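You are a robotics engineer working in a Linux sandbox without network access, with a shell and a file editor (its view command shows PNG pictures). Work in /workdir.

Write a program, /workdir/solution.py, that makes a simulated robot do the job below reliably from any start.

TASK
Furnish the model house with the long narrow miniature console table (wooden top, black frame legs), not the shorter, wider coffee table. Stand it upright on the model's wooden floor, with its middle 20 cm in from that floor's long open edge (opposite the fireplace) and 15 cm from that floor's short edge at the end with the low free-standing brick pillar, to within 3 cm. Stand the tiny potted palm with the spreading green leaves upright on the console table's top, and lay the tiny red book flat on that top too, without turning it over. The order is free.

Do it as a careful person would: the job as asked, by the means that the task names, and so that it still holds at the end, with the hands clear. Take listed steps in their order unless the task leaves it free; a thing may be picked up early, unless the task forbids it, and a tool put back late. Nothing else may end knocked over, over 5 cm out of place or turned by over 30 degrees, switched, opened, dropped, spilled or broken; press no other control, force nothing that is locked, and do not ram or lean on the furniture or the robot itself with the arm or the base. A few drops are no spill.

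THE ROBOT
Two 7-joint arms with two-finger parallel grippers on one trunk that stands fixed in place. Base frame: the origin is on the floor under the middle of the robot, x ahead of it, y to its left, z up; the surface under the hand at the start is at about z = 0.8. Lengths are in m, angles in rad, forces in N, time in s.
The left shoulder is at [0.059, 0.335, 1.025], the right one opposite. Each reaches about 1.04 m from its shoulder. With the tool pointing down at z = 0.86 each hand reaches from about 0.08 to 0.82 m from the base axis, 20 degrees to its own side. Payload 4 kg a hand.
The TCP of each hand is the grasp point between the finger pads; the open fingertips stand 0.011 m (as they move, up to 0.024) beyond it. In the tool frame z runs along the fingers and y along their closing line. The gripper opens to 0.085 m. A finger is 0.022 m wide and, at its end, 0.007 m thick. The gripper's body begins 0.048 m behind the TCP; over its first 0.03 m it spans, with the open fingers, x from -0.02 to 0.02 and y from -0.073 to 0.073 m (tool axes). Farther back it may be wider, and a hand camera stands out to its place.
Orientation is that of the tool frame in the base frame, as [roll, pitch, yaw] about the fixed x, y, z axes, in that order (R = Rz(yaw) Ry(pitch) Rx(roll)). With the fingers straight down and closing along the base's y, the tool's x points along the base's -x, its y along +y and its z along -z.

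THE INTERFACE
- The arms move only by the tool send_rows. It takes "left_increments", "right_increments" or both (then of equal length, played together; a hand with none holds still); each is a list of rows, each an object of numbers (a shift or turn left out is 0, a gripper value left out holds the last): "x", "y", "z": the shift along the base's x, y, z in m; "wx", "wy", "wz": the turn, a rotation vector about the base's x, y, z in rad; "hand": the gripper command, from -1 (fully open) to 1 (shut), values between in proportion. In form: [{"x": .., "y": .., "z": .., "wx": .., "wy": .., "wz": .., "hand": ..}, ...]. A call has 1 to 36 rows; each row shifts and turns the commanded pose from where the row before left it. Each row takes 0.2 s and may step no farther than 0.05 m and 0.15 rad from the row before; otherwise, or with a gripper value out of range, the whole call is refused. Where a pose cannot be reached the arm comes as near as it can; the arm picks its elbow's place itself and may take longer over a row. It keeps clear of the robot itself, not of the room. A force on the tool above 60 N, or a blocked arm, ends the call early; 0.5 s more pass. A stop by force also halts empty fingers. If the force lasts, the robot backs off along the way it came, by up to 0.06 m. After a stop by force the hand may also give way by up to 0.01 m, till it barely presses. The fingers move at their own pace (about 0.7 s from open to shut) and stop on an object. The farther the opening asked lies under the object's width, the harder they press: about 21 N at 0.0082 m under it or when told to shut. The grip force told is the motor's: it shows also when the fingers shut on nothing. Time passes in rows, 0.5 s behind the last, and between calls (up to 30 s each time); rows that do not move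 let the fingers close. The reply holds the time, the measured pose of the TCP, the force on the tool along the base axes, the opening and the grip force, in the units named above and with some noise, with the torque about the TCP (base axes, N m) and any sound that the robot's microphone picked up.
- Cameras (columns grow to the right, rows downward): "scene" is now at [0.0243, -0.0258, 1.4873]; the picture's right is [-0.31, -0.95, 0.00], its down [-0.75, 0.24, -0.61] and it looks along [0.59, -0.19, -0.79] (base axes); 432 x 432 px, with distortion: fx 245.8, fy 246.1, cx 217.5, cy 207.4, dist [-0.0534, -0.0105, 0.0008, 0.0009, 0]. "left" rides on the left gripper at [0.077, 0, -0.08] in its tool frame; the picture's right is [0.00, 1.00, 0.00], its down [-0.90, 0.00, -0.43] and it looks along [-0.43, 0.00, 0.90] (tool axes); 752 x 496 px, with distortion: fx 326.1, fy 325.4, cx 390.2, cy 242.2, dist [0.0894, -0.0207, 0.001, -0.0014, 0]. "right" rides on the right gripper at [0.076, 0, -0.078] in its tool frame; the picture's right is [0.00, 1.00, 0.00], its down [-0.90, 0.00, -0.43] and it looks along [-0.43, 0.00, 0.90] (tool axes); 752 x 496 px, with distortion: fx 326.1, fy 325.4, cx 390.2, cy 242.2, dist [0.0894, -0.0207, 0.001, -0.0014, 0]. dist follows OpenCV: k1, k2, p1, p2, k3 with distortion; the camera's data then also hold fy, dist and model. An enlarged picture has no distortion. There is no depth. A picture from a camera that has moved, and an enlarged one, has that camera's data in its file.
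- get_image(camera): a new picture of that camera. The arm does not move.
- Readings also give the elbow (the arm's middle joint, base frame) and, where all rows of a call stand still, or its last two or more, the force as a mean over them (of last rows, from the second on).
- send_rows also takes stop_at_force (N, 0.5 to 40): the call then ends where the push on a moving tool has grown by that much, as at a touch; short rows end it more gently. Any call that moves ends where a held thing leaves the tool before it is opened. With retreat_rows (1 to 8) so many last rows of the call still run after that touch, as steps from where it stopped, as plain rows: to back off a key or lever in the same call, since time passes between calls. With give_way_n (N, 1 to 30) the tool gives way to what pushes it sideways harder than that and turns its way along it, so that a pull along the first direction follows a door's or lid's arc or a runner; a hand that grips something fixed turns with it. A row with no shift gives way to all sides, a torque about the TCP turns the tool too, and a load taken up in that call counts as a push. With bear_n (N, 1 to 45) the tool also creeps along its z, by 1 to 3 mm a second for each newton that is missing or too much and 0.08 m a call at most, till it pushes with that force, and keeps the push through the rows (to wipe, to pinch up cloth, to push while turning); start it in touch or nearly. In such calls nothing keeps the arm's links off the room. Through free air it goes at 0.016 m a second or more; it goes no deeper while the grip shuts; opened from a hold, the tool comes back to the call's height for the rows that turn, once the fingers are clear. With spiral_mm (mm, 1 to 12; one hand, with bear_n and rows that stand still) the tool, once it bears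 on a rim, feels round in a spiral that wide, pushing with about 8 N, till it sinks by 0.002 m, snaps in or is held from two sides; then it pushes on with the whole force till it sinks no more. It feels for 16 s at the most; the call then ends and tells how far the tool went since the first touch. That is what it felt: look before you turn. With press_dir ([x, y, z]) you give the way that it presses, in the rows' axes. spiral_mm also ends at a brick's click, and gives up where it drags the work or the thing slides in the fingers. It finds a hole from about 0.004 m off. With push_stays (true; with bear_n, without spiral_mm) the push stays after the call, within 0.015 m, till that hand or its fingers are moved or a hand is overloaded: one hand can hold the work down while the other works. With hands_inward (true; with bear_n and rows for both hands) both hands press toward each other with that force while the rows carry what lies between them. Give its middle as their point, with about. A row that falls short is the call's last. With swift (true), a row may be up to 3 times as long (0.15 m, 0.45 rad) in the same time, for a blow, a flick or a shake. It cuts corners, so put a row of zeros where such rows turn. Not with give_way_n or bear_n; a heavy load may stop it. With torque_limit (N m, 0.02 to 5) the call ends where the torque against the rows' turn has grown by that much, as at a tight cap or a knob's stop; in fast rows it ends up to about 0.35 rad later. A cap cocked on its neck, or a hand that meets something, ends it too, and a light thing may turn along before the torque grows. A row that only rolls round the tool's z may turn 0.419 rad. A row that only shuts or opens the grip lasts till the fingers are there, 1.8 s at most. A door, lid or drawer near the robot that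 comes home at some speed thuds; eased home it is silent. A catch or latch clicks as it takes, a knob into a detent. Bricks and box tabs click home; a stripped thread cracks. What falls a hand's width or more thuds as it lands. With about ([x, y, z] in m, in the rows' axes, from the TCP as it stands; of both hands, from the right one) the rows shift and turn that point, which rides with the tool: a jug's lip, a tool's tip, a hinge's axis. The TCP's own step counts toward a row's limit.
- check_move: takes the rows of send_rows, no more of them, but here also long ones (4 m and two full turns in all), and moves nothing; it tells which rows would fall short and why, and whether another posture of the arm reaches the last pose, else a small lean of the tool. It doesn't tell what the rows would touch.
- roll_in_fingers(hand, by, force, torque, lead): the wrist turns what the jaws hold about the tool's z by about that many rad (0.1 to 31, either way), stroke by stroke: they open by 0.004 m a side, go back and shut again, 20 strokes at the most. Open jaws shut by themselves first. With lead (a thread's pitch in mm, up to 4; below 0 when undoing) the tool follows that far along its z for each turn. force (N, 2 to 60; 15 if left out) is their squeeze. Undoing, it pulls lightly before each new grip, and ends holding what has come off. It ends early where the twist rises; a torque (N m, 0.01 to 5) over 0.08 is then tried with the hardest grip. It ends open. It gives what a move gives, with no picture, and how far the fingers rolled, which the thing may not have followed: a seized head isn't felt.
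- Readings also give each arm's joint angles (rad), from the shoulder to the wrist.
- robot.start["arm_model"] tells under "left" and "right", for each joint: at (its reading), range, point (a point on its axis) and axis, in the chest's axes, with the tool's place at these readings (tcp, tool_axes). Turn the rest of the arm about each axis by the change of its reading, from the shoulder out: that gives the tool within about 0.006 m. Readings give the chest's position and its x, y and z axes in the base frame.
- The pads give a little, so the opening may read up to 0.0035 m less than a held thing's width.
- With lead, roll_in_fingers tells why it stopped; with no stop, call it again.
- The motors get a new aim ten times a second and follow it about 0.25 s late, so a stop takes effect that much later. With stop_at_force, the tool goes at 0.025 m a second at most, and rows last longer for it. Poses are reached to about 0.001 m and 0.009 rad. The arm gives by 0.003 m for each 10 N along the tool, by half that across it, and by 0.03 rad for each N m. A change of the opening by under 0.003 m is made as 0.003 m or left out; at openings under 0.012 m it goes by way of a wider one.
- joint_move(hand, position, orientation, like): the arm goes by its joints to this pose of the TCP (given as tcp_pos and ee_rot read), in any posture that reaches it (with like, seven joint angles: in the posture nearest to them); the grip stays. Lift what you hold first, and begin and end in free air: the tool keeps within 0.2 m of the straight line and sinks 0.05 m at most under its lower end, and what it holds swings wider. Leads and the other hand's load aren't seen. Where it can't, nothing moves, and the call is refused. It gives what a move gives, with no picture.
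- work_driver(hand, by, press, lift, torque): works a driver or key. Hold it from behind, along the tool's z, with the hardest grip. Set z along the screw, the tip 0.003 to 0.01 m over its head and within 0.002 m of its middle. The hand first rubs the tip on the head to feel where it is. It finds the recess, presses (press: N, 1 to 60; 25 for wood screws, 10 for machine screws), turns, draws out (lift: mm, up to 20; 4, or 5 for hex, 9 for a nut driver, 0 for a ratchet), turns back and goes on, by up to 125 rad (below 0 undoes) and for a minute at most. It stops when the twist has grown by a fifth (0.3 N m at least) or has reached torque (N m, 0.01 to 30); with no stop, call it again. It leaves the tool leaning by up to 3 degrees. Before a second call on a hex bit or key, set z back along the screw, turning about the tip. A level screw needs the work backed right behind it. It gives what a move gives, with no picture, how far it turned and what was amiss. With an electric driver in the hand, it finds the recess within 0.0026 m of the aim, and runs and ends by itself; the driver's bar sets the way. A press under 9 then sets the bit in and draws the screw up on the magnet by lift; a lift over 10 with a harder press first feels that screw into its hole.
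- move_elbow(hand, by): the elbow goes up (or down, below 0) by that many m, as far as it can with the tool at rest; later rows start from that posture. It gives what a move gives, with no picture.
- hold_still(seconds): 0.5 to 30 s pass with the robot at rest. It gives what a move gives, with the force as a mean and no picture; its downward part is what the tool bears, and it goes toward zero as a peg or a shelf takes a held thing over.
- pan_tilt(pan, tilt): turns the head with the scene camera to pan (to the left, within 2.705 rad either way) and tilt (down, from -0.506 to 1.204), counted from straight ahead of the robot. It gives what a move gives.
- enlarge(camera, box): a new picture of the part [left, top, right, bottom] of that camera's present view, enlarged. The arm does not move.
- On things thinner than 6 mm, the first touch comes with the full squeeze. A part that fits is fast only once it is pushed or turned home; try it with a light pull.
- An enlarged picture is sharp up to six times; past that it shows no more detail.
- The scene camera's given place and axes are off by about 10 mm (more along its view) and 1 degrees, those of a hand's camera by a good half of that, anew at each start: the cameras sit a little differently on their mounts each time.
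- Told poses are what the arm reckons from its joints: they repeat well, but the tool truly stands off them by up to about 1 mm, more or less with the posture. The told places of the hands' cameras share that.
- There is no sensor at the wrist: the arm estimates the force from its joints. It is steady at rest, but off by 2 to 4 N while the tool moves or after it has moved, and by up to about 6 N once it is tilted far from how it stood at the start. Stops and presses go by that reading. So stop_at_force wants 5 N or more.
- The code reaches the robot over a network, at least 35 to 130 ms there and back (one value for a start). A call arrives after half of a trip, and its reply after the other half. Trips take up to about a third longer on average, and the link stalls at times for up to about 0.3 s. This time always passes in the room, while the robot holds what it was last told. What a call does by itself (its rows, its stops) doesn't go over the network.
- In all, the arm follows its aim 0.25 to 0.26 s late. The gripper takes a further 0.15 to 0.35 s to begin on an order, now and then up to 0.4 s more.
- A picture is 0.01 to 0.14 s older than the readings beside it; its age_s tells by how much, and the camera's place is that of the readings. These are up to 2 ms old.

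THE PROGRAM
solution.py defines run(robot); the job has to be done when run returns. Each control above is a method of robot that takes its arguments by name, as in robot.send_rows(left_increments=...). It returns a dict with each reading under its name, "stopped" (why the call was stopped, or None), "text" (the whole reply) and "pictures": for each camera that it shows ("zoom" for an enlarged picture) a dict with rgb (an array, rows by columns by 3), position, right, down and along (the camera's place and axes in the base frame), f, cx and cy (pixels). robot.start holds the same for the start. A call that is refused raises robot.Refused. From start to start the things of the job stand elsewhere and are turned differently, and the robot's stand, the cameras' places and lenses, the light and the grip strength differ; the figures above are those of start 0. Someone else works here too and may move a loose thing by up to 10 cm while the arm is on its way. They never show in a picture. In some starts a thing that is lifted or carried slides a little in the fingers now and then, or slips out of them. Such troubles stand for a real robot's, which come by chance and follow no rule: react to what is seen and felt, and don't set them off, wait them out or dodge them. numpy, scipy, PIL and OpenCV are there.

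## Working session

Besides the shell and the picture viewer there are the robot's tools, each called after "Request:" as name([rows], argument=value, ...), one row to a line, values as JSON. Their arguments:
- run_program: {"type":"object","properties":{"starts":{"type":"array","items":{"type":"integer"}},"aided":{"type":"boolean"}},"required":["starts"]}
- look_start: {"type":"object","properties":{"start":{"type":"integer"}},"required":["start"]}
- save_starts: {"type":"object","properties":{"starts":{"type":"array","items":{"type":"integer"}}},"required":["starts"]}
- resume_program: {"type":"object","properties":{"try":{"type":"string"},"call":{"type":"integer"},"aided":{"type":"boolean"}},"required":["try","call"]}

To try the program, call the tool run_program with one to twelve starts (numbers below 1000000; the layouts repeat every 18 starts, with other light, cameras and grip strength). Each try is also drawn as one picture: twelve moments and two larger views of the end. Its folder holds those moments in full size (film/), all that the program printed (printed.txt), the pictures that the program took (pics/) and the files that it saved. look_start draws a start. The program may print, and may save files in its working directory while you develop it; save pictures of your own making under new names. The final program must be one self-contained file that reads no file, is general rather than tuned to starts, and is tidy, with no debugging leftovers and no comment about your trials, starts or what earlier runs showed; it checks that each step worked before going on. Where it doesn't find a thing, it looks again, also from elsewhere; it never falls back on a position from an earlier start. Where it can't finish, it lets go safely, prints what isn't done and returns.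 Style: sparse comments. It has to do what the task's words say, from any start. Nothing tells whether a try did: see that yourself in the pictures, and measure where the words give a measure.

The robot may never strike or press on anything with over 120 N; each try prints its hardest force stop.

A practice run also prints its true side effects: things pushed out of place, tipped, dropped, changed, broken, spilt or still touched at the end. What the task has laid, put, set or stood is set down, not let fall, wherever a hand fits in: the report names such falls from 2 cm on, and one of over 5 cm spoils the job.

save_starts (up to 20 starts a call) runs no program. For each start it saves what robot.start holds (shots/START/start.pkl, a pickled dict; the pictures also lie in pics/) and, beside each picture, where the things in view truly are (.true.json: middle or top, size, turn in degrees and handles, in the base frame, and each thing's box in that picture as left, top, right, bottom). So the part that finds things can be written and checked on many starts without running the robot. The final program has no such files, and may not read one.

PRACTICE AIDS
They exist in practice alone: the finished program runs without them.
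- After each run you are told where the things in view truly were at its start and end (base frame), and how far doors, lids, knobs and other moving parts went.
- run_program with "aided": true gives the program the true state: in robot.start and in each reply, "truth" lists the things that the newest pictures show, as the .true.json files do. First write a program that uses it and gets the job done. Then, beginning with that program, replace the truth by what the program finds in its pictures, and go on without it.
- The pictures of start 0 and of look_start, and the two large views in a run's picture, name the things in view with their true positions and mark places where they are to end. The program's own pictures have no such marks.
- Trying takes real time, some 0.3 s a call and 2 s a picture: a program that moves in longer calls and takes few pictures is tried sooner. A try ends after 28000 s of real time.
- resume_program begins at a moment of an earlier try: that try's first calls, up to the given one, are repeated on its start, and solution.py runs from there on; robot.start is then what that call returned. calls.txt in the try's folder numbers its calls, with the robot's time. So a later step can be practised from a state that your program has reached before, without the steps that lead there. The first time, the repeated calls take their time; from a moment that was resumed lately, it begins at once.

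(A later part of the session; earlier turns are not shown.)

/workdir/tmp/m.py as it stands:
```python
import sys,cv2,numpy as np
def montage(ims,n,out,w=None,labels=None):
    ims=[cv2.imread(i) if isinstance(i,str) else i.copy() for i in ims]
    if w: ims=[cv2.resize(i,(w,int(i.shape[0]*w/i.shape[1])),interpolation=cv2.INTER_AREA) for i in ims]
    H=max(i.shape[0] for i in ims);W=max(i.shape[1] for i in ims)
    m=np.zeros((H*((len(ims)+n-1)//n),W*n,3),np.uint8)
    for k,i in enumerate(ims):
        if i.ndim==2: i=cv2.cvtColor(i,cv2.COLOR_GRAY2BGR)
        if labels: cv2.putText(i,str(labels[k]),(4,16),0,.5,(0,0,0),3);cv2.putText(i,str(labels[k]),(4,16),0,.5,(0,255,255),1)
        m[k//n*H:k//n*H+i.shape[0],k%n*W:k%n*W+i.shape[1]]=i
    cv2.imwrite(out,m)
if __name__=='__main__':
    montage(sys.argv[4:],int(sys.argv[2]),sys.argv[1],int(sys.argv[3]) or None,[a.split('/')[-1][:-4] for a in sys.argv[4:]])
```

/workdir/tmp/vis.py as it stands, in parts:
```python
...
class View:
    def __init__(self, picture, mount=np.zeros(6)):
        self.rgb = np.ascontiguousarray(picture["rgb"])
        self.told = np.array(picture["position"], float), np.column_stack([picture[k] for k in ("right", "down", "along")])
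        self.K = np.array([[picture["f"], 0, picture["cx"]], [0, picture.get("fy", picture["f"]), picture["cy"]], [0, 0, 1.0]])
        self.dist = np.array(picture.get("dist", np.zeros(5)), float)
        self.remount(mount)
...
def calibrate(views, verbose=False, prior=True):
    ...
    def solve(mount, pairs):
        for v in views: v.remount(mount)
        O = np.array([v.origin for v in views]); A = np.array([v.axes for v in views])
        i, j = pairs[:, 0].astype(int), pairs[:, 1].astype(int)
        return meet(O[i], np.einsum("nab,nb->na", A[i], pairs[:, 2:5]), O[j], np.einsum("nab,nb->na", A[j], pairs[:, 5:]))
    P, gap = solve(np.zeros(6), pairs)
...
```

Request:
run_program(starts=[36,37,39,40,41,42,43,44,45], aided=true)

```text
start 36: the program ran to its end; ended at 60 s after 55 calls; force stops 0; side effects: none; picture: runs/008_start36/film.png
truly, at the start (base frame, m): miniature console table middle [0.61, 0.0, 0.818], turned 92.0 degrees; model right room floor top [0.485, -0.15, 0.812], turned 90.0 degrees; miniature potted palm middle [0.549, 0.114, 0.811], turned -29.0 degrees; miniature console top top [0.61, 0.0, 0.837], turned 92.0 degrees; miniature book middle [0.461, 0.152, 0.802], turned -50.0 degrees; keep box lid middle [0.294, 0.2, 0.858], turned to -0.0 degrees (shut 0.0, open 105.0); miniature armchair middle [0.47, 0.095, 0.818], turned 170.0 degrees; miniature box tree middle [0.353, -0.313, 0.928], turned 90.0 degrees; miniature floor lamp middle [0.545, 0.15, 0.841], turned 90.0 degrees; floor veneer strip middle [0.43, 0.175, 0.801], turned -180.0 degrees; floor veneer strip middle [0.43, 0.207, 0.801], turned -178.0 degrees; wooden keep box middle [0.29, 0.2, 0.827], turned 90.0 degrees; miniature armchair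 middle [0.475, 0.015, 0.818], turned -175.0 degrees; resin armchair print middle [0.465, 0.311, 0.822], turned -180.0 degrees; soft dusting brush middle [0.575, 0.246, 0.805], turned 179.0 degrees; miniature coffee table middle [0.59, 0.065, 0.81], turned 87.0 degrees
truly, at the end (base frame, m): miniature console table middle [0.61, 0.0, 0.818], turned 92.0 degrees; model right room floor top [0.485, -0.15, 0.812], turned 90.0 degrees; miniature potted palm middle [0.549, 0.114, 0.811], turned -29.0 degrees; miniature console top top [0.61, 0.0, 0.837], turned 92.0 degrees; miniature book middle [0.461, 0.152, 0.802], turned -50.0 degrees; keep box lid middle [0.294, 0.2, 0.858], turned to -0.0 degrees (shut 0.0, open 105.0); wooden keep box middle [0.29, 0.2, 0.827], turned 90.0 degrees; floor veneer strip middle [0.43, 0.207, 0.801], turned -178.0 degrees; resin armchair print middle [0.465, 0.311, 0.822], turned -180.0 degrees; floor veneer strip middle [0.43, 0.175, 0.801], turned -180.0 degrees; sanding block middle [0.29, 0.335, 0.815], turned -180.0 degrees; steel drip tray middle [0.465, 0.346, 0.806], turned 90.0 degrees; miniature armchair middle [0.47, 0.095, 0.818], turned 170.0 degrees; miniature floor lamp middle [0.545, 0.15, 0.841], turned 90.0 degrees; resin footstool print middle [0.465, 0.386, 0.815], turned -180.0 degrees; soft dusting brush middle [0.575, 0.246, 0.805], turned 179.0 degrees
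truly, parts that move: keep box lid turns from 0 (shut) to 105 (open) degrees: -0 at the start, -0 to -0 on the way, -0 at the end; miniature lamp switch slides from 0 (shut) to 4 (open) mm: 0 at the start, 0 to 0 on the way, 0 at the end

start 37: the program ran to its end; ended at 65 s after 55 calls; force stops 0; side effects: none; picture: runs/008_start37/film.png
truly, at the start (base frame, m): miniature console table middle [0.625, 0.047, 0.818], turned 92.0 degrees; model right room floor top [0.485, -0.1, 0.812], turned 90.0 degrees; miniature potted palm middle [0.651, 0.095, 0.811], turned -167.0 degrees; miniature console top top [0.625, 0.047, 0.837], turned 92.0 degrees; miniature book middle [0.529, 0.161, 0.802], turned -22.0 degrees; miniature box tree middle [0.353, -0.263, 0.928], turned 90.0 degrees; miniature floor lamp middle [0.545, 0.2, 0.841], turned 90.0 degrees; resin armchair print middle [0.465, 0.361, 0.822], turned -180.0 degrees; floor veneer strip middle [0.43, 0.257, 0.801], turned -178.0 degrees; floor veneer strip middle [0.43, 0.225, 0.801], turned -180.0 degrees; miniature armchair middle [0.47, 0.145, 0.818], turned 170.0 degrees; soft dusting brush middle [0.575, 0.296, 0.805], turned 179.0 degrees; keep box lid middle [0.294, 0.25, 0.858], turned to -0.0 degrees (shut 0.0, open 105.0); miniature grey sofa middle [0.507, -0.255, 0.832], turned 94.0 degrees; steel drip tray middle [0.465, 0.396, 0.806], turned 90.0 degrees; miniature fruit bowl middle [0.615, 0.205, 0.804], turned 90.0 degrees
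truly, at the end (base frame, m): miniature console table middle [0.625, 0.047, 0.818], turned 92.0 degrees; model right room floor top [0.485, -0.1, 0.812], turned 90.0 degrees; miniature potted palm middle [0.651, 0.095, 0.811], turned -167.0 degrees; miniature console top top [0.625, 0.047, 0.837], turned 92.0 degrees; miniature book middle [0.529, 0.161, 0.802], turned -22.0 degrees; miniature floor lamp middle [0.545, 0.2, 0.841], turned 90.0 degrees; floor veneer strip middle [0.43, 0.225, 0.801], turned -180.0 degrees; floor veneer strip middle [0.43, 0.257, 0.801], turned -178.0 degrees; keep box lid middle [0.294, 0.25, 0.858], turned to -0.0 degrees (shut 0.0, open 105.0); miniature armchair middle [0.47, 0.145, 0.818], turned 170.0 degrees; resin armchair print middle [0.465, 0.361, 0.822], turned -180.0 degrees; miniature lamp switch middle [0.557, 0.198, 0.803], slid to 0.0 (shut 0.0, open 0.004); soft dusting brush middle [0.575, 0.296, 0.805], turned 179.0 degrees; wooden keep box middle [0.29, 0.25, 0.827], turned 90.0 degrees; miniature armchair middle [0.475, 0.065, 0.818], turned -175.0 degrees; steel drip tray middle [0.465, 0.396, 0.806], turned 90.0 degrees
truly, parts that move: keep box lid turns from 0 (shut) to 105 (open) degrees: -0 at the start, -0 to -0 on the way, -0 at the end; miniature lamp switch slides from 0 (shut) to 4 (open) mm: 0 at the start, 0 to 0 on the way, 0 at the end

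start 39: the program ran to its end; ended at 61 s after 55 calls; force stops 0; side effects: none; picture: runs/008_start39/film.png
truly, at the start (base frame, m): miniature console table middle [0.61, 0.029, 0.818], turned 92.0 degrees; model right room floor top [0.485, -0.1, 0.812], turned 90.0 degrees; miniature potted palm middle [0.424, 0.078, 0.811], turned -79.0 degrees; miniature console top top [0.61, 0.029, 0.837], turned 92.0 degrees; miniature book middle [0.598, 0.068, 0.802], turned -146.0 degrees; miniature box tree middle [0.353, -0.263, 0.928], turned 90.0 degrees; keep box lid middle [0.294, 0.25, 0.858], turned to -0.0 degrees (shut 0.0, open 105.0); model house middle [0.5, -0.36, 1.006], turned 90.0 degrees; miniature armchair middle [0.47, 0.145, 0.818], turned 170.0 degrees; miniature grey sofa middle [0.506, -0.255, 0.832], turned 94.0 degrees; floor veneer strip middle [0.43, 0.225, 0.801], turned -180.0 degrees; miniature floor lamp middle [0.545, 0.2, 0.841], turned 90.0 degrees; floor veneer strip middle [0.43, 0.257, 0.801], turned -178.0 degrees; wooden keep box middle [0.29, 0.25, 0.827], turned 90.0 degrees; miniature armchair middle [0.475, 0.065, 0.818], turned -175.0 degrees; resin armchair print middle [0.465, 0.361, 0.822], turned -180.0 degrees
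truly, at the end (base frame, m): miniature console table middle [0.61, 0.029, 0.818], turned 92.0 degrees; model right room floor top [0.485, -0.1, 0.812], turned 90.0 degrees; miniature potted palm middle [0.424, 0.078, 0.811], turned -79.0 degrees; miniature console top top [0.61, 0.029, 0.837], turned 92.0 degrees; miniature book middle [0.598, 0.068, 0.802], turned -146.0 degrees; miniature floor lamp middle [0.545, 0.2, 0.841], turned 90.0 degrees; miniature armchair middle [0.47, 0.145, 0.818], turned 170.0 degrees; miniature coffee table middle [0.59, 0.115, 0.81], turned 87.0 degrees; miniature lamp switch middle [0.558, 0.198, 0.803], slid to 0.0 (shut 0.0, open 0.004); miniature armchair middle [0.475, 0.065, 0.818], turned -175.0 degrees; miniature vase middle [0.615, 0.17, 0.808], turned 90.0 degrees; miniature fruit bowl middle [0.615, 0.205, 0.804], turned 90.0 degrees; floor veneer strip middle [0.43, 0.225, 0.801], turned -180.0 degrees; floor veneer strip middle [0.43, 0.257, 0.801], turned -178.0 degrees; soft dusting brush middle [0.575, 0.296, 0.805], turned 179.0 degrees; miniature book middle [0.664, 0.187, 0.802], turned 100.0 degrees
truly, parts that move: keep box lid turns from 0 (shut) to 105 (open) degrees: -0 at the start, -0 to -0 on the way, -0 at the end; miniature lamp switch slides from 0 (shut) to 4 (open) mm: 0 at the start, 0 to 0 on the way, 0 at the end

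start 40: the program ran to its end; ended at 60 s after 55 calls; force stops 0; side effects: none; picture: runs/008_start40/film.png
truly, at the start (base frame, m): miniature console table middle [0.56, 0.0, 0.818], turned 92.0 degrees; model right room floor top [0.435, -0.15, 0.812], turned 90.0 degrees; miniature potted palm middle [0.453, 0.195, 0.811], turned -157.0 degrees; miniature console top top [0.56, 0.0, 0.837], turned 92.0 degrees; miniature book middle [0.499, 0.293, 0.802], turned 137.0 degrees; miniature floor lamp middle [0.495, 0.15, 0.841], turned 90.0 degrees; soft dusting brush middle [0.525, 0.246, 0.805], turned 179.0 degrees; resin armchair print middle [0.415, 0.311, 0.822], turned -180.0 degrees; miniature grey sofa middle [0.457, -0.305, 0.832], turned 94.0 degrees; miniature fruit bowl middle [0.565, 0.155, 0.804], turned 90.0 degrees; floor veneer strip middle [0.38, 0.207, 0.801], turned -178.0 degrees; steel drip tray middle [0.415, 0.346, 0.806], turned 90.0 degrees; floor veneer strip middle [0.38, 0.175, 0.801], turned -180.0 degrees; miniature vase middle [0.565, 0.12, 0.808], turned 90.0 degrees; miniature log middle [0.313, -0.32, 0.844], turned 90.0 degrees; miniature armchair middle [0.42, 0.095, 0.818], turned 170.0 degrees
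truly, at the end (base frame, m): miniature console table middle [0.56, 0.0, 0.818], turned 92.0 degrees; model right room floor top [0.435, -0.15, 0.812], turned 90.0 degrees; miniature potted palm middle [0.453, 0.195, 0.811], turned -157.0 degrees; miniature console top top [0.56, 0.0, 0.837], turned 92.0 degrees; miniature book middle [0.499, 0.293, 0.802], turned 137.0 degrees; resin armchair print middle [0.415, 0.311, 0.822], turned -180.0 degrees; resin footstool print middle [0.415, 0.386, 0.815], turned -180.0 degrees; steel drip tray middle [0.415, 0.346, 0.806], turned 90.0 degrees; curing box door middle [0.389, 0.546, 0.952], turned to 0.0 degrees (shut 0.0, open 115.0); grey paint pot lid middle [0.505, 0.5, 0.853], turned 90.0 degrees; soft dusting brush middle [0.525, 0.246, 0.805], turned 179.0 degrees; floor veneer strip middle [0.38, 0.207, 0.801], turned -178.0 degrees; plywood floor panel middle [0.535, 0.39, 0.804], turned 91.0 degrees; sanding block middle [0.24, 0.335, 0.815], turned -180.0 degrees; keep box lid middle [0.244, 0.2, 0.858], turned to -0.0 degrees (shut 0.0, open 105.0); resin curing box middle [0.28, 0.54, 0.92], turned 90.0 degrees
truly, parts that move: miniature lamp switch slides from 0 (shut) to 4 (open) mm: 0 at the start, 0 to 0 on the way, 0 at the end; keep box lid turns from 0 (shut) to 105 (open) degrees: -0 at the start, -0 to -0 on the way, -0 at the end; curing box door turns from 0 (shut) to 115 (open) degrees: 0 at the start, 0 to 0 on the way, 0 at the end

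start 41: the program ran to its end; ended at 60 s after 55 calls; force stops 0; side effects: none; picture: runs/008_start41/film.png
truly, at the start (base frame, m): miniature console table middle [0.579, 0.095, 0.818], turned 92.0 degrees; model right room floor top [0.435, -0.05, 0.812], turned 90.0 degrees; miniature potted palm middle [0.504, 0.303, 0.811], turned 149.0 degrees; miniature console top top [0.579, 0.095, 0.837], turned 92.0 degrees; miniature book middle [0.593, 0.305, 0.802], turned 45.0 degrees; miniature box tree middle [0.303, -0.213, 0.928], turned 90.0 degrees; resin armchair print middle [0.415, 0.411, 0.822], turned -180.0 degrees; keep box lid middle [0.244, 0.3, 0.858], turned to -0.0 degrees (shut 0.0, open 105.0); floor veneer strip middle [0.38, 0.307, 0.801], turned -178.0 degrees; miniature floor lamp middle [0.495, 0.25, 0.841], turned 90.0 degrees; steel drip tray middle [0.415, 0.446, 0.806], turned 90.0 degrees; soft dusting brush middle [0.525, 0.346, 0.805], turned 179.0 degrees; resin footstool print middle [0.415, 0.486, 0.815], turned -180.0 degrees; floor veneer strip middle [0.38, 0.275, 0.801], turned -180.0 degrees; miniature armchair middle [0.425, 0.115, 0.818], turned -175.0 degrees; miniature grey sofa middle [0.456, -0.205, 0.832], turned 94.0 degrees
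truly, at the end (base frame, m): miniature console table middle [0.579, 0.095, 0.818], turned 92.0 degrees; model right room floor top [0.435, -0.05, 0.812], turned 90.0 degrees; miniature potted palm middle [0.504, 0.303, 0.811], turned 149.0 degrees; miniature console top top [0.579, 0.095, 0.837], turned 92.0 degrees; miniature book middle [0.593, 0.305, 0.802], turned 45.0 degrees; soft dusting brush middle [0.525, 0.346, 0.805], turned 179.0 degrees; miniature floor lamp middle [0.495, 0.25, 0.841], turned 90.0 degrees; resin armchair print middle [0.415, 0.411, 0.822], turned -180.0 degrees; miniature lamp switch middle [0.507, 0.248, 0.803], slid to 0.0 (shut 0.0, open 0.004); miniature fruit bowl middle [0.565, 0.255, 0.804], turned 90.0 degrees; steel drip tray middle [0.415, 0.446, 0.806], turned 90.0 degrees; floor veneer strip middle [0.38, 0.307, 0.801], turned -178.0 degrees; floor veneer strip middle [0.38, 0.275, 0.801], turned -180.0 degrees; resin footstool print middle [0.415, 0.486, 0.815], turned -180.0 degrees; miniature vase middle [0.565, 0.22, 0.808], turned 90.0 degrees; plywood floor panel middle [0.535, 0.49, 0.804], turned 91.0 degrees
truly, parts that move: keep box lid turns from 0 (shut) to 105 (open) degrees: -0 at the start, -0 to -0 on the way, -0 at the end; curing box door turns from 0 (shut) to 115 (open) degrees: 0 at the start, 0 to 0 on the way, 0 at the end; miniature lamp switch slides from 0 (shut) to 4 (open) mm: 0 at the start, 0 to 0 on the way, 0 at the end

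start 42: the program ran to its end; ended at 62 s after 55 calls; force stops 0; side effects: none; picture: runs/008_start42/film.png
truly, at the start (base frame, m): miniature console table middle [0.531, 0.056, 0.818], turned 92.0 degrees; model right room floor top [0.435, -0.1, 0.812], turned 90.0 degrees; miniature potted palm middle [0.529, 0.164, 0.811], turned -67.0 degrees; miniature console top top [0.531, 0.056, 0.837], turned 92.0 degrees; miniature book middle [0.447, 0.232, 0.802], turned -103.0 degrees; resin armchair print middle [0.415, 0.361, 0.822], turned -180.0 degrees; miniature floor lamp middle [0.495, 0.2, 0.841], turned 90.0 degrees; soft dusting brush middle [0.525, 0.296, 0.805], turned 179.0 degrees; floor veneer strip middle [0.38, 0.257, 0.801], turned -178.0 degrees; floor veneer strip middle [0.38, 0.225, 0.801], turned -180.0 degrees; steel drip tray middle [0.415, 0.396, 0.806], turned 90.0 degrees; resin footstool print middle [0.415, 0.436, 0.815], turned -180.0 degrees; miniature armchair middle [0.42, 0.145, 0.818], turned 170.0 degrees; miniature fruit bowl middle [0.565, 0.205, 0.804], turned 90.0 degrees; miniature vase middle [0.565, 0.17, 0.808], turned 90.0 degrees; keep box lid middle [0.244, 0.25, 0.858], turned to -0.0 degrees (shut 0.0, open 105.0)
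truly, at the end (base frame, m): miniature console table middle [0.531, 0.056, 0.818], turned 92.0 degrees; model right room floor top [0.435, -0.1, 0.812], turned 90.0 degrees; miniature potted palm middle [0.529, 0.164, 0.811], turned -67.0 degrees; miniature console top top [0.531, 0.056, 0.837], turned 92.0 degrees; miniature book middle [0.447, 0.232, 0.802], turned -103.0 degrees; keep box lid middle [0.244, 0.25, 0.858], turned to -0.0 degrees (shut 0.0, open 105.0); resin armchair print middle [0.415, 0.361, 0.822], turned -180.0 degrees; floor veneer strip middle [0.38, 0.257, 0.801], turned -178.0 degrees; floor veneer strip middle [0.38, 0.225, 0.801], turned -180.0 degrees; wooden keep box middle [0.24, 0.25, 0.827], turned 90.0 degrees; steel drip tray middle [0.415, 0.396, 0.806], turned 90.0 degrees; sanding block middle [0.24, 0.385, 0.815], turned -180.0 degrees; resin footstool print middle [0.415, 0.436, 0.815], turned -180.0 degrees; miniature floor lamp middle [0.495, 0.2, 0.841], turned 90.0 degrees; soft dusting brush middle [0.525, 0.296, 0.805], turned 179.0 degrees; miniature armchair middle [0.42, 0.145, 0.818], turned 170.0 degrees
truly, parts that move: keep box lid turns from 0 (shut) to 105 (open) degrees: -0 at the start, -0 to -0 on the way, -0 at the end; miniature lamp switch slides from 0 (shut) to 4 (open) mm: 0 at the start, 0 to 0 on the way, 0 at the end

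start 43: the program ran to its end; ended at 64 s after 55 calls; force stops 0; side effects: none; picture: runs/008_start43/film.png
truly, at the start (base frame, m): miniature console table middle [0.629, 0.084, 0.818], turned 92.0 degrees; model right room floor top [0.485, -0.05, 0.812], turned 90.0 degrees; miniature potted palm middle [0.536, 0.212, 0.811], turned -107.0 degrees; miniature console top top [0.629, 0.084, 0.837], turned 92.0 degrees; miniature book middle [0.591, 0.121, 0.802], turned 39.0 degrees; miniature box tree middle [0.353, -0.213, 0.928], turned 90.0 degrees; miniature floor lamp middle [0.545, 0.25, 0.841], turned 90.0 degrees; floor veneer strip middle [0.43, 0.307, 0.801], turned -178.0 degrees; floor veneer strip middle [0.43, 0.275, 0.801], turned -180.0 degrees; miniature armchair middle [0.47, 0.195, 0.818], turned 170.0 degrees; keep box lid middle [0.294, 0.3, 0.858], turned to -0.0 degrees (shut 0.0, open 105.0); resin armchair print middle [0.465, 0.411, 0.822], turned -180.0 degrees; soft dusting brush middle [0.575, 0.346, 0.805], turned 179.0 degrees; wooden keep box middle [0.29, 0.3, 0.827], turned 90.0 degrees; model house middle [0.5, -0.31, 1.006], turned 90.0 degrees; steel drip tray middle [0.465, 0.446, 0.806], turned 90.0 degrees
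truly, at the end (base frame, m): miniature console table middle [0.629, 0.084, 0.818], turned 92.0 degrees; model right room floor top [0.485, -0.05, 0.812], turned 90.0 degrees; miniature potted palm middle [0.536, 0.212, 0.811], turned -107.0 degrees; miniature console top top [0.629, 0.084, 0.837], turned 92.0 degrees; miniature book middle [0.591, 0.121, 0.802], turned 39.0 degrees; miniature floor lamp middle [0.545, 0.25, 0.841], turned 90.0 degrees; miniature armchair middle [0.47, 0.195, 0.818], turned 170.0 degrees; miniature coffee table middle [0.59, 0.165, 0.81], turned 87.0 degrees; miniature armchair middle [0.475, 0.115, 0.818], turned -175.0 degrees; miniature lamp switch middle [0.557, 0.248, 0.803], slid to 0.0 (shut 0.0, open 0.004); miniature vase middle [0.615, 0.22, 0.808], turned 90.0 degrees; floor veneer strip middle [0.43, 0.275, 0.801], turned -180.0 degrees; miniature fruit bowl middle [0.615, 0.255, 0.804], turned 90.0 degrees; floor veneer strip middle [0.43, 0.307, 0.801], turned -178.0 degrees; soft dusting brush middle [0.575, 0.346, 0.805], turned 179.0 degrees; miniature book middle [0.664, 0.237, 0.802], turned 100.0 degrees
truly, parts that move: keep box lid turns from 0 (shut) to 105 (open) degrees: -0 at the start, -0 to -0 on the way, -0 at the end; miniature lamp switch slides from 0 (shut) to 4 (open) mm: 0 at the start, 0 to 0 on the way, 0 at the end

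start 44: the program ran to its end; ended at 58 s after 55 calls; force stops 0; side effects: none; picture: runs/008_start44/film.png
truly, at the start (base frame, m): miniature console table middle [0.571, 0.043, 0.818], turned 92.0 degrees; model right room floor top [0.435, -0.1, 0.812], turned 90.0 degrees; miniature potted palm middle [0.474, 0.243, 0.811], turned -49.0 degrees; miniature console top top [0.571, 0.043, 0.837], turned 92.0 degrees; miniature book middle [0.508, 0.338, 0.802], turned 52.0 degrees; resin armchair print middle [0.415, 0.361, 0.822], turned -180.0 degrees; miniature floor lamp middle [0.495, 0.2, 0.841], turned 90.0 degrees; soft dusting brush middle [0.525, 0.296, 0.805], turned 179.0 degrees; miniature grey sofa middle [0.456, -0.255, 0.832], turned 94.0 degrees; steel drip tray middle [0.415, 0.396, 0.806], turned 90.0 degrees; resin footstool print middle [0.415, 0.436, 0.815], turned -180.0 degrees; curing box door middle [0.39, 0.596, 0.952], turned to 0.0 degrees (shut 0.0, open 115.0); floor veneer strip middle [0.38, 0.257, 0.801], turned -178.0 degrees; keep box lid middle [0.244, 0.25, 0.858], turned to -0.0 degrees (shut 0.0, open 105.0); floor veneer strip middle [0.38, 0.225, 0.801], turned -180.0 degrees; miniature log middle [0.313, -0.27, 0.844], turned 90.0 degrees
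truly, at the end (base frame, m): miniature console table middle [0.571, 0.043, 0.818], turned 92.0 degrees; model right room floor top [0.435, -0.1, 0.812], turned 90.0 degrees; miniature potted palm middle [0.474, 0.243, 0.811], turned -49.0 degrees; miniature console top top [0.571, 0.043, 0.837], turned 92.0 degrees; miniature book middle [0.508, 0.338, 0.802], turned 52.0 degrees; resin armchair print middle [0.415, 0.361, 0.822], turned -180.0 degrees; resin footstool print middle [0.415, 0.436, 0.815], turned -180.0 degrees; steel drip tray middle [0.415, 0.396, 0.806], turned 90.0 degrees; curing box door middle [0.39, 0.596, 0.952], turned to 0.0 degrees (shut 0.0, open 115.0); soft dusting brush middle [0.525, 0.296, 0.805], turned 179.0 degrees; floor veneer strip middle [0.38, 0.257, 0.801], turned -178.0 degrees; grey paint pot lid middle [0.505, 0.55, 0.853], turned 90.0 degrees; plywood floor panel middle [0.535, 0.44, 0.804], turned 91.0 degrees; keep box lid middle [0.244, 0.25, 0.858], turned to -0.0 degrees (shut 0.0, open 105.0); sanding block middle [0.24, 0.385, 0.815], turned -180.0 degrees; floor veneer strip middle [0.38, 0.225, 0.801], turned -180.0 degrees
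truly, parts that move: curing box door turns from 0 (shut) to 115 (open) degrees: 0 at the start, 0 to 0 on the way, 0 at the end; keep box lid turns from 0 (shut) to 105 (open) degrees: -0 at the start, -0 to -0 on the way, -0 at the end; miniature lamp switch slides from 0 (shut) to 4 (open) mm: 0 at the start, 0 to 0 on the way, 0 at the end

start 45: the program ran to its end; ended at 63 s after 55 calls; force stops 0; side effects: none; picture: runs/008_start45/film.png
truly, at the start (base frame, m): miniature console table middle [0.56, 0.05, 0.818], turned 92.0 degrees; model right room floor top [0.435, -0.1, 0.812], turned 90.0 degrees; miniature potted palm middle [0.489, 0.254, 0.811], turned -70.0 degrees; miniature console top top [0.56, 0.05, 0.837], turned 92.0 degrees; miniature book middle [0.647, 0.19, 0.802], turned -86.0 degrees; miniature box tree middle [0.303, -0.263, 0.928], turned 90.0 degrees; miniature grey sofa middle [0.457, -0.255, 0.832], turned 94.0 degrees; miniature log middle [0.313, -0.27, 0.844], turned 90.0 degrees; miniature log middle [0.312, -0.278, 0.847], turned 90.0 degrees; model house middle [0.45, -0.36, 1.006], turned 90.0 degrees; miniature floor lamp middle [0.495, 0.2, 0.841], turned 90.0 degrees; miniature log middle [0.311, -0.285, 0.844], turned 90.0 degrees; miniature log middle [0.313, -0.284, 0.835], turned 90.0 degrees; miniature armchair middle [0.42, 0.145, 0.818], turned 170.0 degrees; keep box lid middle [0.244, 0.25, 0.858], turned to -0.0 degrees (shut 0.0, open 105.0); floor veneer strip middle [0.38, 0.225, 0.801], turned -180.0 degrees
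truly, at the end (base frame, m): miniature console table middle [0.56, 0.05, 0.818], turned 92.0 degrees; model right room floor top [0.435, -0.1, 0.812], turned 90.0 degrees; miniature potted palm middle [0.489, 0.254, 0.811], turned -70.0 degrees; miniature console top top [0.56, 0.05, 0.837], turned 92.0 degrees; miniature book middle [0.647, 0.19, 0.802], turned -86.0 degrees; miniature floor lamp middle [0.495, 0.2, 0.841], turned 90.0 degrees; miniature fruit bowl middle [0.565, 0.205, 0.804], turned 90.0 degrees; soft dusting brush middle [0.525, 0.296, 0.805], turned 179.0 degrees; miniature vase middle [0.565, 0.17, 0.808], turned 90.0 degrees; miniature book middle [0.62, 0.214, 0.802], turned 125.0 degrees; miniature book middle [0.614, 0.187, 0.802], turned 100.0 degrees; miniature log middle [0.662, 0.252, 0.807], turned 90.0 degrees; miniature log middle [0.659, 0.288, 0.807], turned 90.0 degrees; miniature log middle [0.668, 0.272, 0.807], turned 90.0 degrees; log dish middle [0.665, 0.265, 0.807], turned 90.0 degrees; miniature log middle [0.671, 0.24, 0.807], turned 90.0 degrees
truly, parts that move: keep box lid turns from 0 (shut) to 105 (open) degrees: -0 at the start, -0 to -0 on the way, -0 at the end; miniature lamp switch slides from 0 (shut) to 4 (open) mm: 0 at the start, 0 to 0 on the way, 0 at the end
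```

```bash
cd /workdir; cat runs/008*/printed.txt | head; python3 - <<'E'
import pickle,sys,cv2,numpy as np
sys.path.insert(0,'tmp')
from m import montage
log,T=pickle.load(open('runs/008_start36/log.pkl','rb'))
ims=[p['rgb'][...,::-1].copy() for t,p,_ in log]
montage([ims[i] for i in [0,1,2,3,4,5,6,8,10,14,18,22]],3,'tmp/v.png',600)
print([ (p['rgb'].shape,p['f']) for t,p,_ in log[8:16:2]])
E
```

```text
[((497, 752, 3), 556.0), ((497, 752, 3), 790.5), ((497, 752, 3), 781.2), ((497, 752, 3), 790.5)]
```

View /workdir/tmp/v.png

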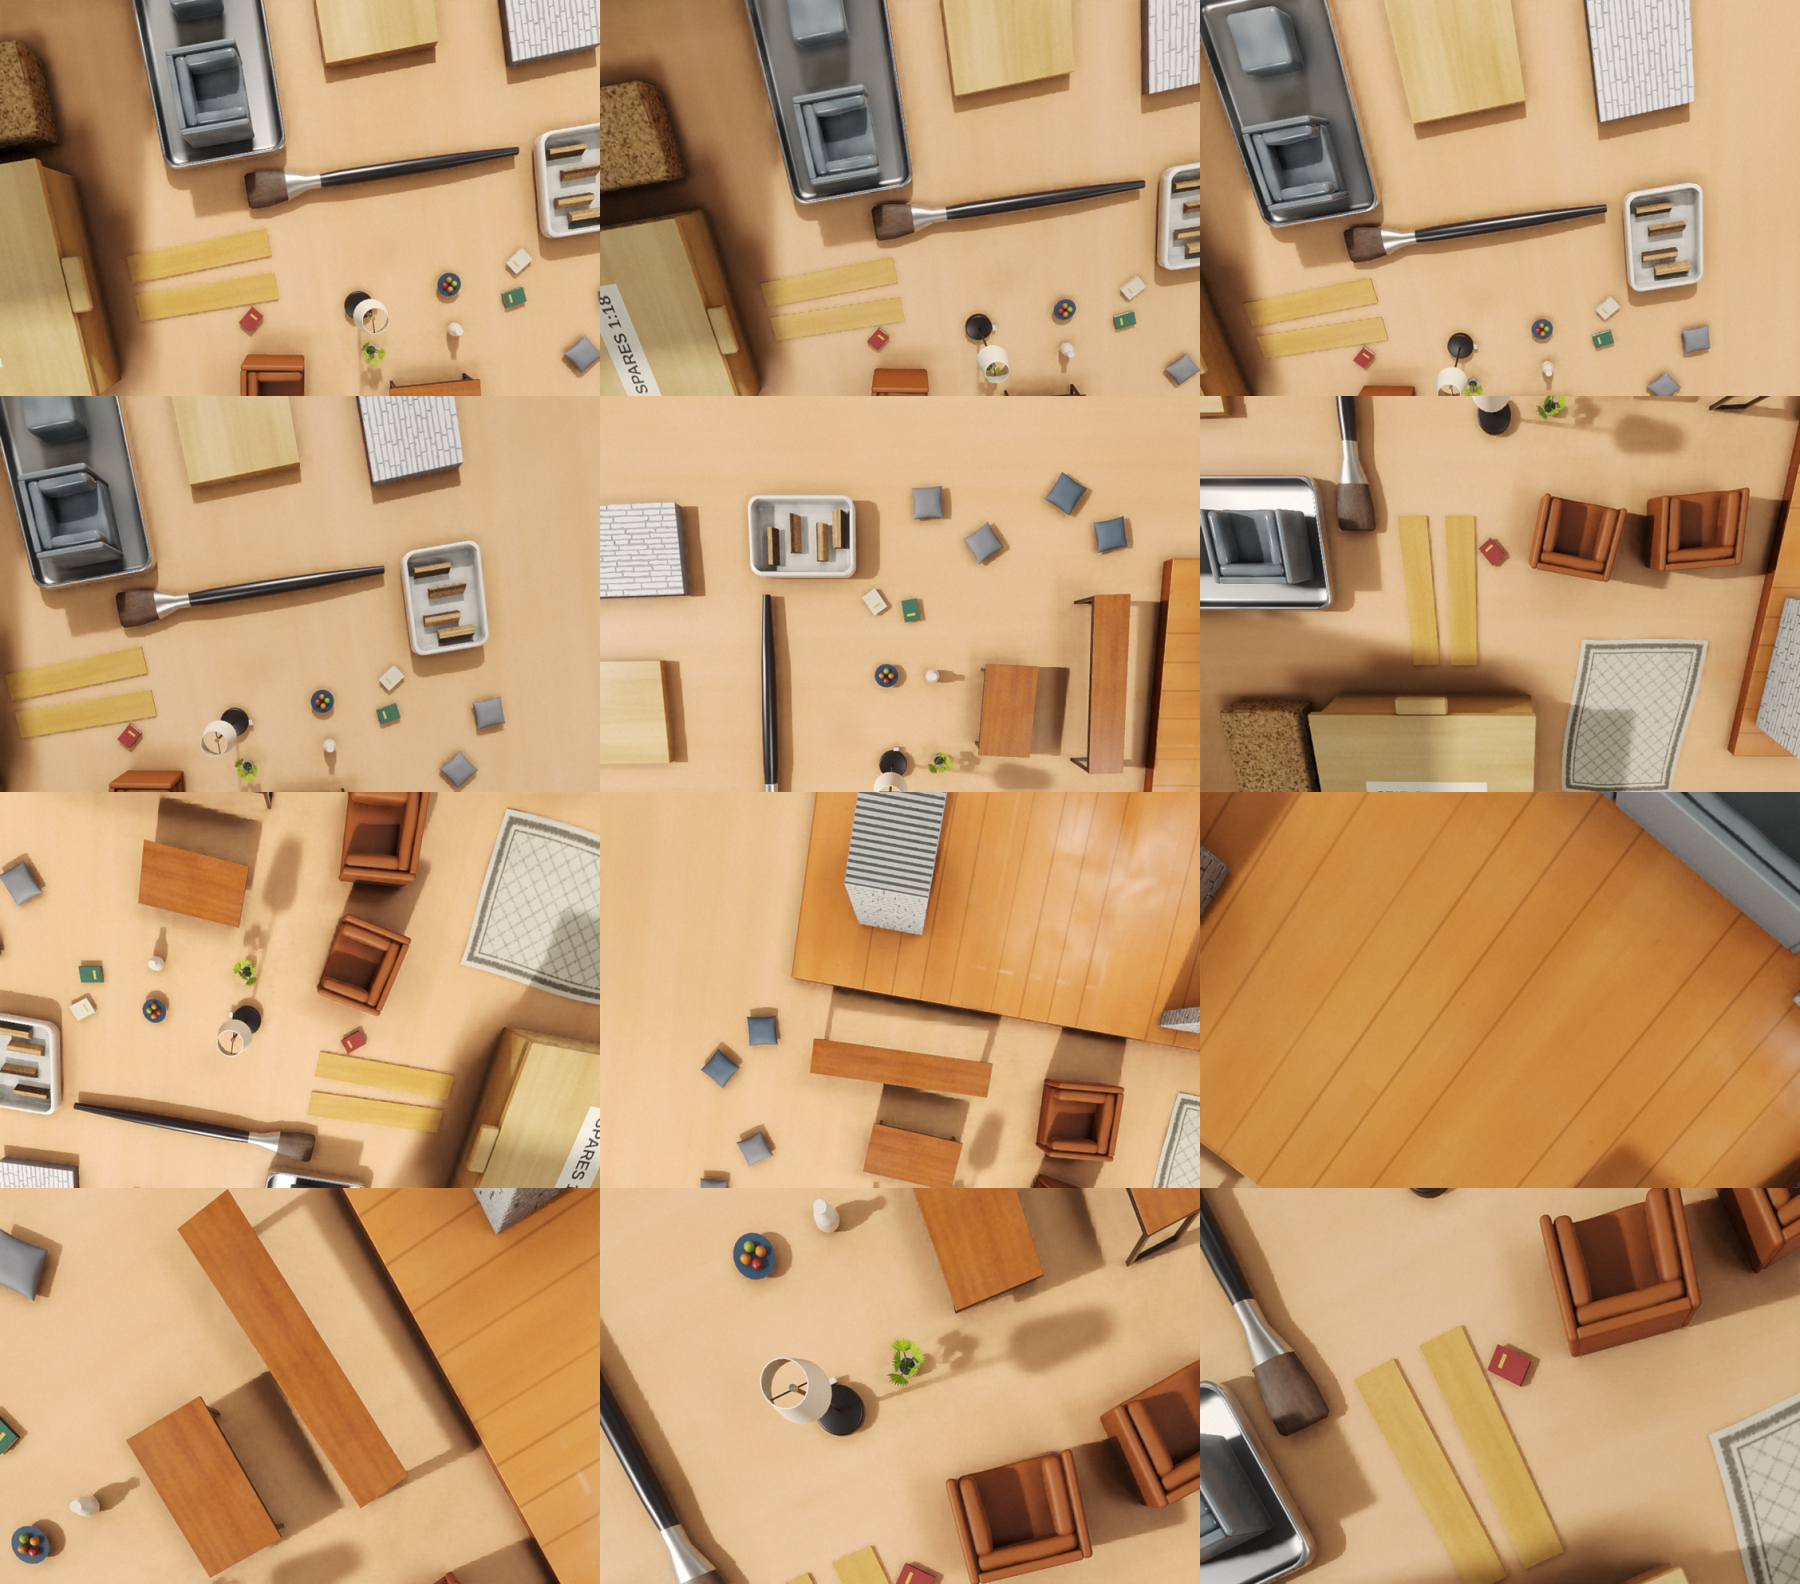

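```bash
cd /workdir; mkdir -p src; cat > src/a_head.py <<'E'
"""Furnish the model house: console table on the floor, red book and potted palm on its top."""
import itertools

import cv2
import numpy as np
from scipy import ndimage, optimize, spatial
from scipy.spatial.transform import Rotation

BENCH_GUESS = 0.8
FLOOR_THICKNESS = 0.012
FROM_LONG_EDGE, FROM_SHORT_EDGE = 0.20, 0.15
TABLE_SIZE = np.array([0.122, 0.023, 0.037])
BOOK_SIZE = np.array([0.016, 0.012, 0.0035])
E
cat > src/b_vision.py <<'E'


class View:
    """An enlarged hand-camera picture with its pinhole camera."""

    def __init__(self, picture, mount=np.zeros(6)):
        self.rgb = np.ascontiguousarray(picture["rgb"])
        self.size = self.rgb.shape[1::-1]
        self.K = np.array([[picture["f"], 0, picture["cx"]], [0, picture["f"], picture["cy"]], [0, 0, 1.0]])
        axes = np.column_stack([picture[k] for k in ("right", "down", "along")])
        self.told = np.array(picture["position"], float), Rotation.from_matrix(axes).as_matrix()
        self.remount(mount)

    def remount(self, mount):
        origin, axes = self.told
        self.origin = origin + axes @ mount[:3]
        self.axes = axes @ Rotation.from_rotvec(mount[3:]).as_matrix()

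    def project(self, points):
        q = (np.asarray(points) - self.origin) @ self.axes @ self.K.T
        return q[..., :2] / np.maximum(q[..., 2:], 1e-4)

    def shows(self, points, margin=0):
        pixels = self.project(points)
        return ((pixels >= margin) & (pixels <= np.subtract(self.size, 1 + margin))).all(-1)

    def local_rays(self, pixels):
        rays = np.insert(np.asarray(pixels, float), 2, 1, axis=-1) @ np.linalg.inv(self.K).T
        return rays / np.linalg.norm(rays, axis=-1, keepdims=True)

    def rays(self, pixels):
        return self.local_rays(pixels) @ self.axes.T

    def on_plane(self, pixels, z):
        rays = self.rays(pixels)
        return self.origin + rays * ((z - self.origin[2]) / rays[..., 2])[..., None]

    def homography(self, z):
        """Maps (x, y) on the level plane at z to pixels."""
        return self.K @ self.axes.T @ np.column_stack([[1, 0, 0], [0, 1, 0], [0, 0, z] - self.origin])


def meet(o1, d1, o2, d2):
    """Where pairs of rays come closest, and the signed gap between them."""
    normal = np.cross(d1, d2)
    squared = np.maximum((normal * normal).sum(-1), 1e-9)
    along = (np.cross(o2 - o1, d2) * normal).sum(-1) / squared
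    return o1 + d1 * along[..., None], ((o2 - o1) * normal).sum(-1) / np.sqrt(squared)


def calibrate(views):
    """Finds how the camera really sits on the hand, from features seen in several views."""
    sift = cv2.SIFT_create(1200, contrastThreshold=0.015)
    features = []
    for view in views:
        keys, descriptors = sift.detectAndCompute(cv2.cvtColor(view.rgb, cv2.COLOR_RGB2GRAY), None)
        features.append((view.local_rays(np.array([k.pt for k in keys]) - 0.25), descriptors))
    pairs = np.array([(i, j, *features[i][0][a.queryIdx], *features[j][0][a.trainIdx])
                      for i, j in itertools.combinations(range(len(views)), 2)
                      for a, b in cv2.BFMatcher().knnMatch(features[i][1], features[j][1], k=2)
                      if a.distance < 0.8 * b.distance])

    def triangulate(mount):
        for view in views:
            view.remount(mount)
        origins, axes = np.array([v.origin for v in views]), np.array([v.axes for v in views])
        i, j = pairs[:, :2].T.astype(int)
        return meet(origins[i], np.einsum("nab,nb->na", axes[i], pairs[:, 2:5]),
                    origins[j], np.einsum("nab,nb->na", axes[j], pairs[:, 5:]))

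    mount, spread = np.zeros(6), np.repeat([0.005, 0.01], 3)
    points, gap = triangulate(mount)
    pairs = pairs[(abs(gap) < 0.025) & (abs(points[:, 2] - BENCH_GUESS - 0.07) < 0.13)]
    for scale in (0.003, 0.001, 0.0004):
        mount = optimize.least_squares(lambda m: np.r_[triangulate(m)[1] / scale, m / spread],
                                       mount, loss="cauchy", x_scale=spread).x
    points, gap = triangulate(mount)
    return mount, points[abs(gap) < 0.0006]


def detail(view):
    """Half-size picture of local contrast in brightness and colour."""
    logs = np.log(cv2.resize(view.rgb[:view.size[1] // 2 * 2], None, fx=0.5, fy=0.5,
                             interpolation=cv2.INTER_AREA).astype(np.float32) + 25)
    grey = logs.mean(-1, keepdims=True)
    logs = grey + 2.5 * (logs - grey)
    return cv2.GaussianBlur(logs, (0, 0), 0.6) - cv2.GaussianBlur(logs, (0, 0), 2.0)


HALF = np.array([[0.5, 0, -0.25], [0, 0.5, -0.25], [0, 0, 1]])


def sweep(view, others, details, bench):
    """Height of each textured pixel of the half-size view, NaN elsewhere."""
    far = view.origin[2] - bench + 0.008
    levels = view.origin[2] - 1 / np.linspace(1 / far, 1 / (far - 0.19), 130)
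    own = details[view]
    rows, columns = own.shape[:2]
    mix = np.ones((1, 3), np.float32)
    energy = cv2.blur(cv2.transform(own * own, mix), (5, 5))
    scores = np.empty((len(levels), rows, columns), np.float32)
    for k, z in enumerate(levels):
        to_plane = np.linalg.inv(HALF @ view.homography(z))
        best, second = np.zeros((2, rows, columns), np.float32)
        for other in others:
            warped = cv2.warpPerspective(details[other], HALF @ other.homography(z) @ to_plane, (columns, rows),
                                         flags=cv2.INTER_LINEAR | cv2.WARP_INVERSE_MAP)
            shared = cv2.blur(cv2.transform(own * warped, mix), (5, 5))
            match = 2 * shared / (energy + cv2.blur(cv2.transform(warped * warped, mix), (5, 5)) + 2e-4)
            best += np.maximum(match, 0) ** 2
        scores[k] = best
    index = scores.argmax(0).clip(1, len(levels) - 2)
    below, peak, above = (np.take_along_axis(scores, index[None] + d, 0)[0] for d in (-1, 0, 1))
    for d in range(-4, 5):
        np.put_along_axis(scores, (index[None] + d).clip(0, len(levels) - 1), 0, 0)
    sure = (peak > 1.1) & (peak > scores.max(0) + 0.35) & (peak >= np.maximum(below, above))
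    shift = (above - below) / np.maximum(2 * (2 * peak - above - below), 1e-6)
    return np.where(sure, np.interp(index + shift, np.arange(len(levels)), levels), np.nan)


def stereo(views, bench):
    """Points on the edges and textures that at least two views agree on."""
    details = {view: detail(view) for view in views}
    middles = {view: view.on_plane(np.divide(view.size, 2), bench) for view in views}
    heights = {}
    for view in views:
        others = sorted((v for v in views if v is not view), key=lambda v: np.linalg.norm(
            np.r_[v.origin - view.origin, middles[v] - middles[view]]))
        heights[view] = sweep(view, others[:4], details, bench)
    cloud = []
    for view, height in heights.items():
        rows, columns = np.nonzero(np.isfinite(height))
        points = view.on_plane(np.column_stack([columns, rows]) * 2 + 0.5, height[rows, columns])
        votes = np.zeros(len(points), int)
        for other in views:
            if other is not view:
                shown = other.shows(points, 2)
                u, v = (other.project(points[shown]) / 2 - 0.25).round().astype(int).T
                votes[shown] += abs(heights[other][v, u] - points[shown, 2]) < 0.002
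        cloud.append(points[votes >= 1])
    return np.vstack(cloud)
E
cat > tmp/t.py <<'E'
import sys,pickle,glob,time
sys.path.insert(0,'/workdir/tmp')
from m import montage
for f in sorted(glob.glob('/workdir/src/[a-e]_*.py')): exec(compile(open(f).read(),f,'exec'))
def load(n):
    log,T=pickle.load(open(glob.glob(f'/workdir/runs/*_start{n}/log.pkl')[-1],'rb'))
    G={}
    for t,p,_ in log: G.setdefault(t,[]).append(View(p))
    return G,T
def draw(P,bench=.8,x=(.25,.85),y=(-.3,.5),s=1000,top=.1):
    im=np.zeros((int((x[1]-x[0])*s),int((y[1]-y[0])*s),3),np.uint8)
    P=P[np.argsort(P[:,2])]
    r=((x[1]-P[:,0])*s).astype(int);c=((y[1]-P[:,1])*s).astype(int);k=(r>=0)&(c>=0)&(r<im.shape[0]-1)&(c<im.shape[1]-1)
    v=np.sqrt(np.clip((P[k,2]-bench)/top,0,1))
    col=cv2.applyColorMap((v*255).astype(np.uint8)[:,None],cv2.COLORMAP_JET)[:,0]
    col[P[k,2]<bench+.0025]=(70,70,70)
    im[r[k],c[k]]=col
    return im
E
cat > tmp/a.py <<'E'
from t import *
M={}
for n in [36,37,39,40,41,42,43,44,45]:
    G,T=load(n); t=time.time()
    m,P=calibrate(G['global']); M[n]=m
    print(n,(m*1e3).round(1),len(P),np.percentile(P[:,2],[5,15,25,50]).round(4),'%.1f'%(time.time()-t))
pickle.dump(M,open('/workdir/tmp/M.pkl','wb'))
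G,T=load(36)
for k in G:
    for v in G[k]: v.remount(M[36])
t=time.time();P=stereo(G['global'],.8);print(time.time()-t,len(P))
Q=np.vstack([stereo(G[k],.8) for k in G if k!='global']);print(time.time()-t,len(Q))
montage([draw(P,s=1150),draw(Q,s=1150)],2,'/workdir/tmp/v.png')
E
cd tmp; python3 a.py
```

```text
36 [-2.2  2.8  5.9 -0.3 -9.4 -5.3] 2688 [0.7993 0.8015 0.8024 0.8073] 1.1
37 [  1.9  -1.3   7.5 -10.1  -6.3   1.2] 2313 [0.7979 0.7997 0.8004 0.8028] 1.1
39 [-3.3  1.3  1.3  0.6  6.   0. ] 2251 [0.7991 0.8001 0.8008 0.8036] 1.1
40 [-0.6  3.4 -0.6  3.3 14.3 -1.8] 3109 [0.7999 0.8016 0.8033 0.8094] 1.1
41 [ 2.2 -0.4 -1.4 -0.8 -7.8 -2.1] 1509 [0.7967 0.7994 0.8001 0.8015] 0.8
42 [-0.3 -0.2 -8.5 -2.8 -3.7 -8.8] 1801 [0.7972 0.7995 0.8005 0.8034] 1.0
43 [ 1.8  6.5 -2.1  7.6 11.6  0. ] 2298 [0.798  0.7999 0.8004 0.8016] 1.1
44 [-2.3 -2.5  6.7  5.3  2.6  1.7] 1904 [0.7978 0.7996 0.8007 0.8034] 1.0
45 [ -3.6  -0.2   3.5   6.9 -12.   -1.3] 2242 [0.7983 0.7998 0.8007 0.8038] 1.1
8.868884325027466 285273
18.81852889060974 468760
```

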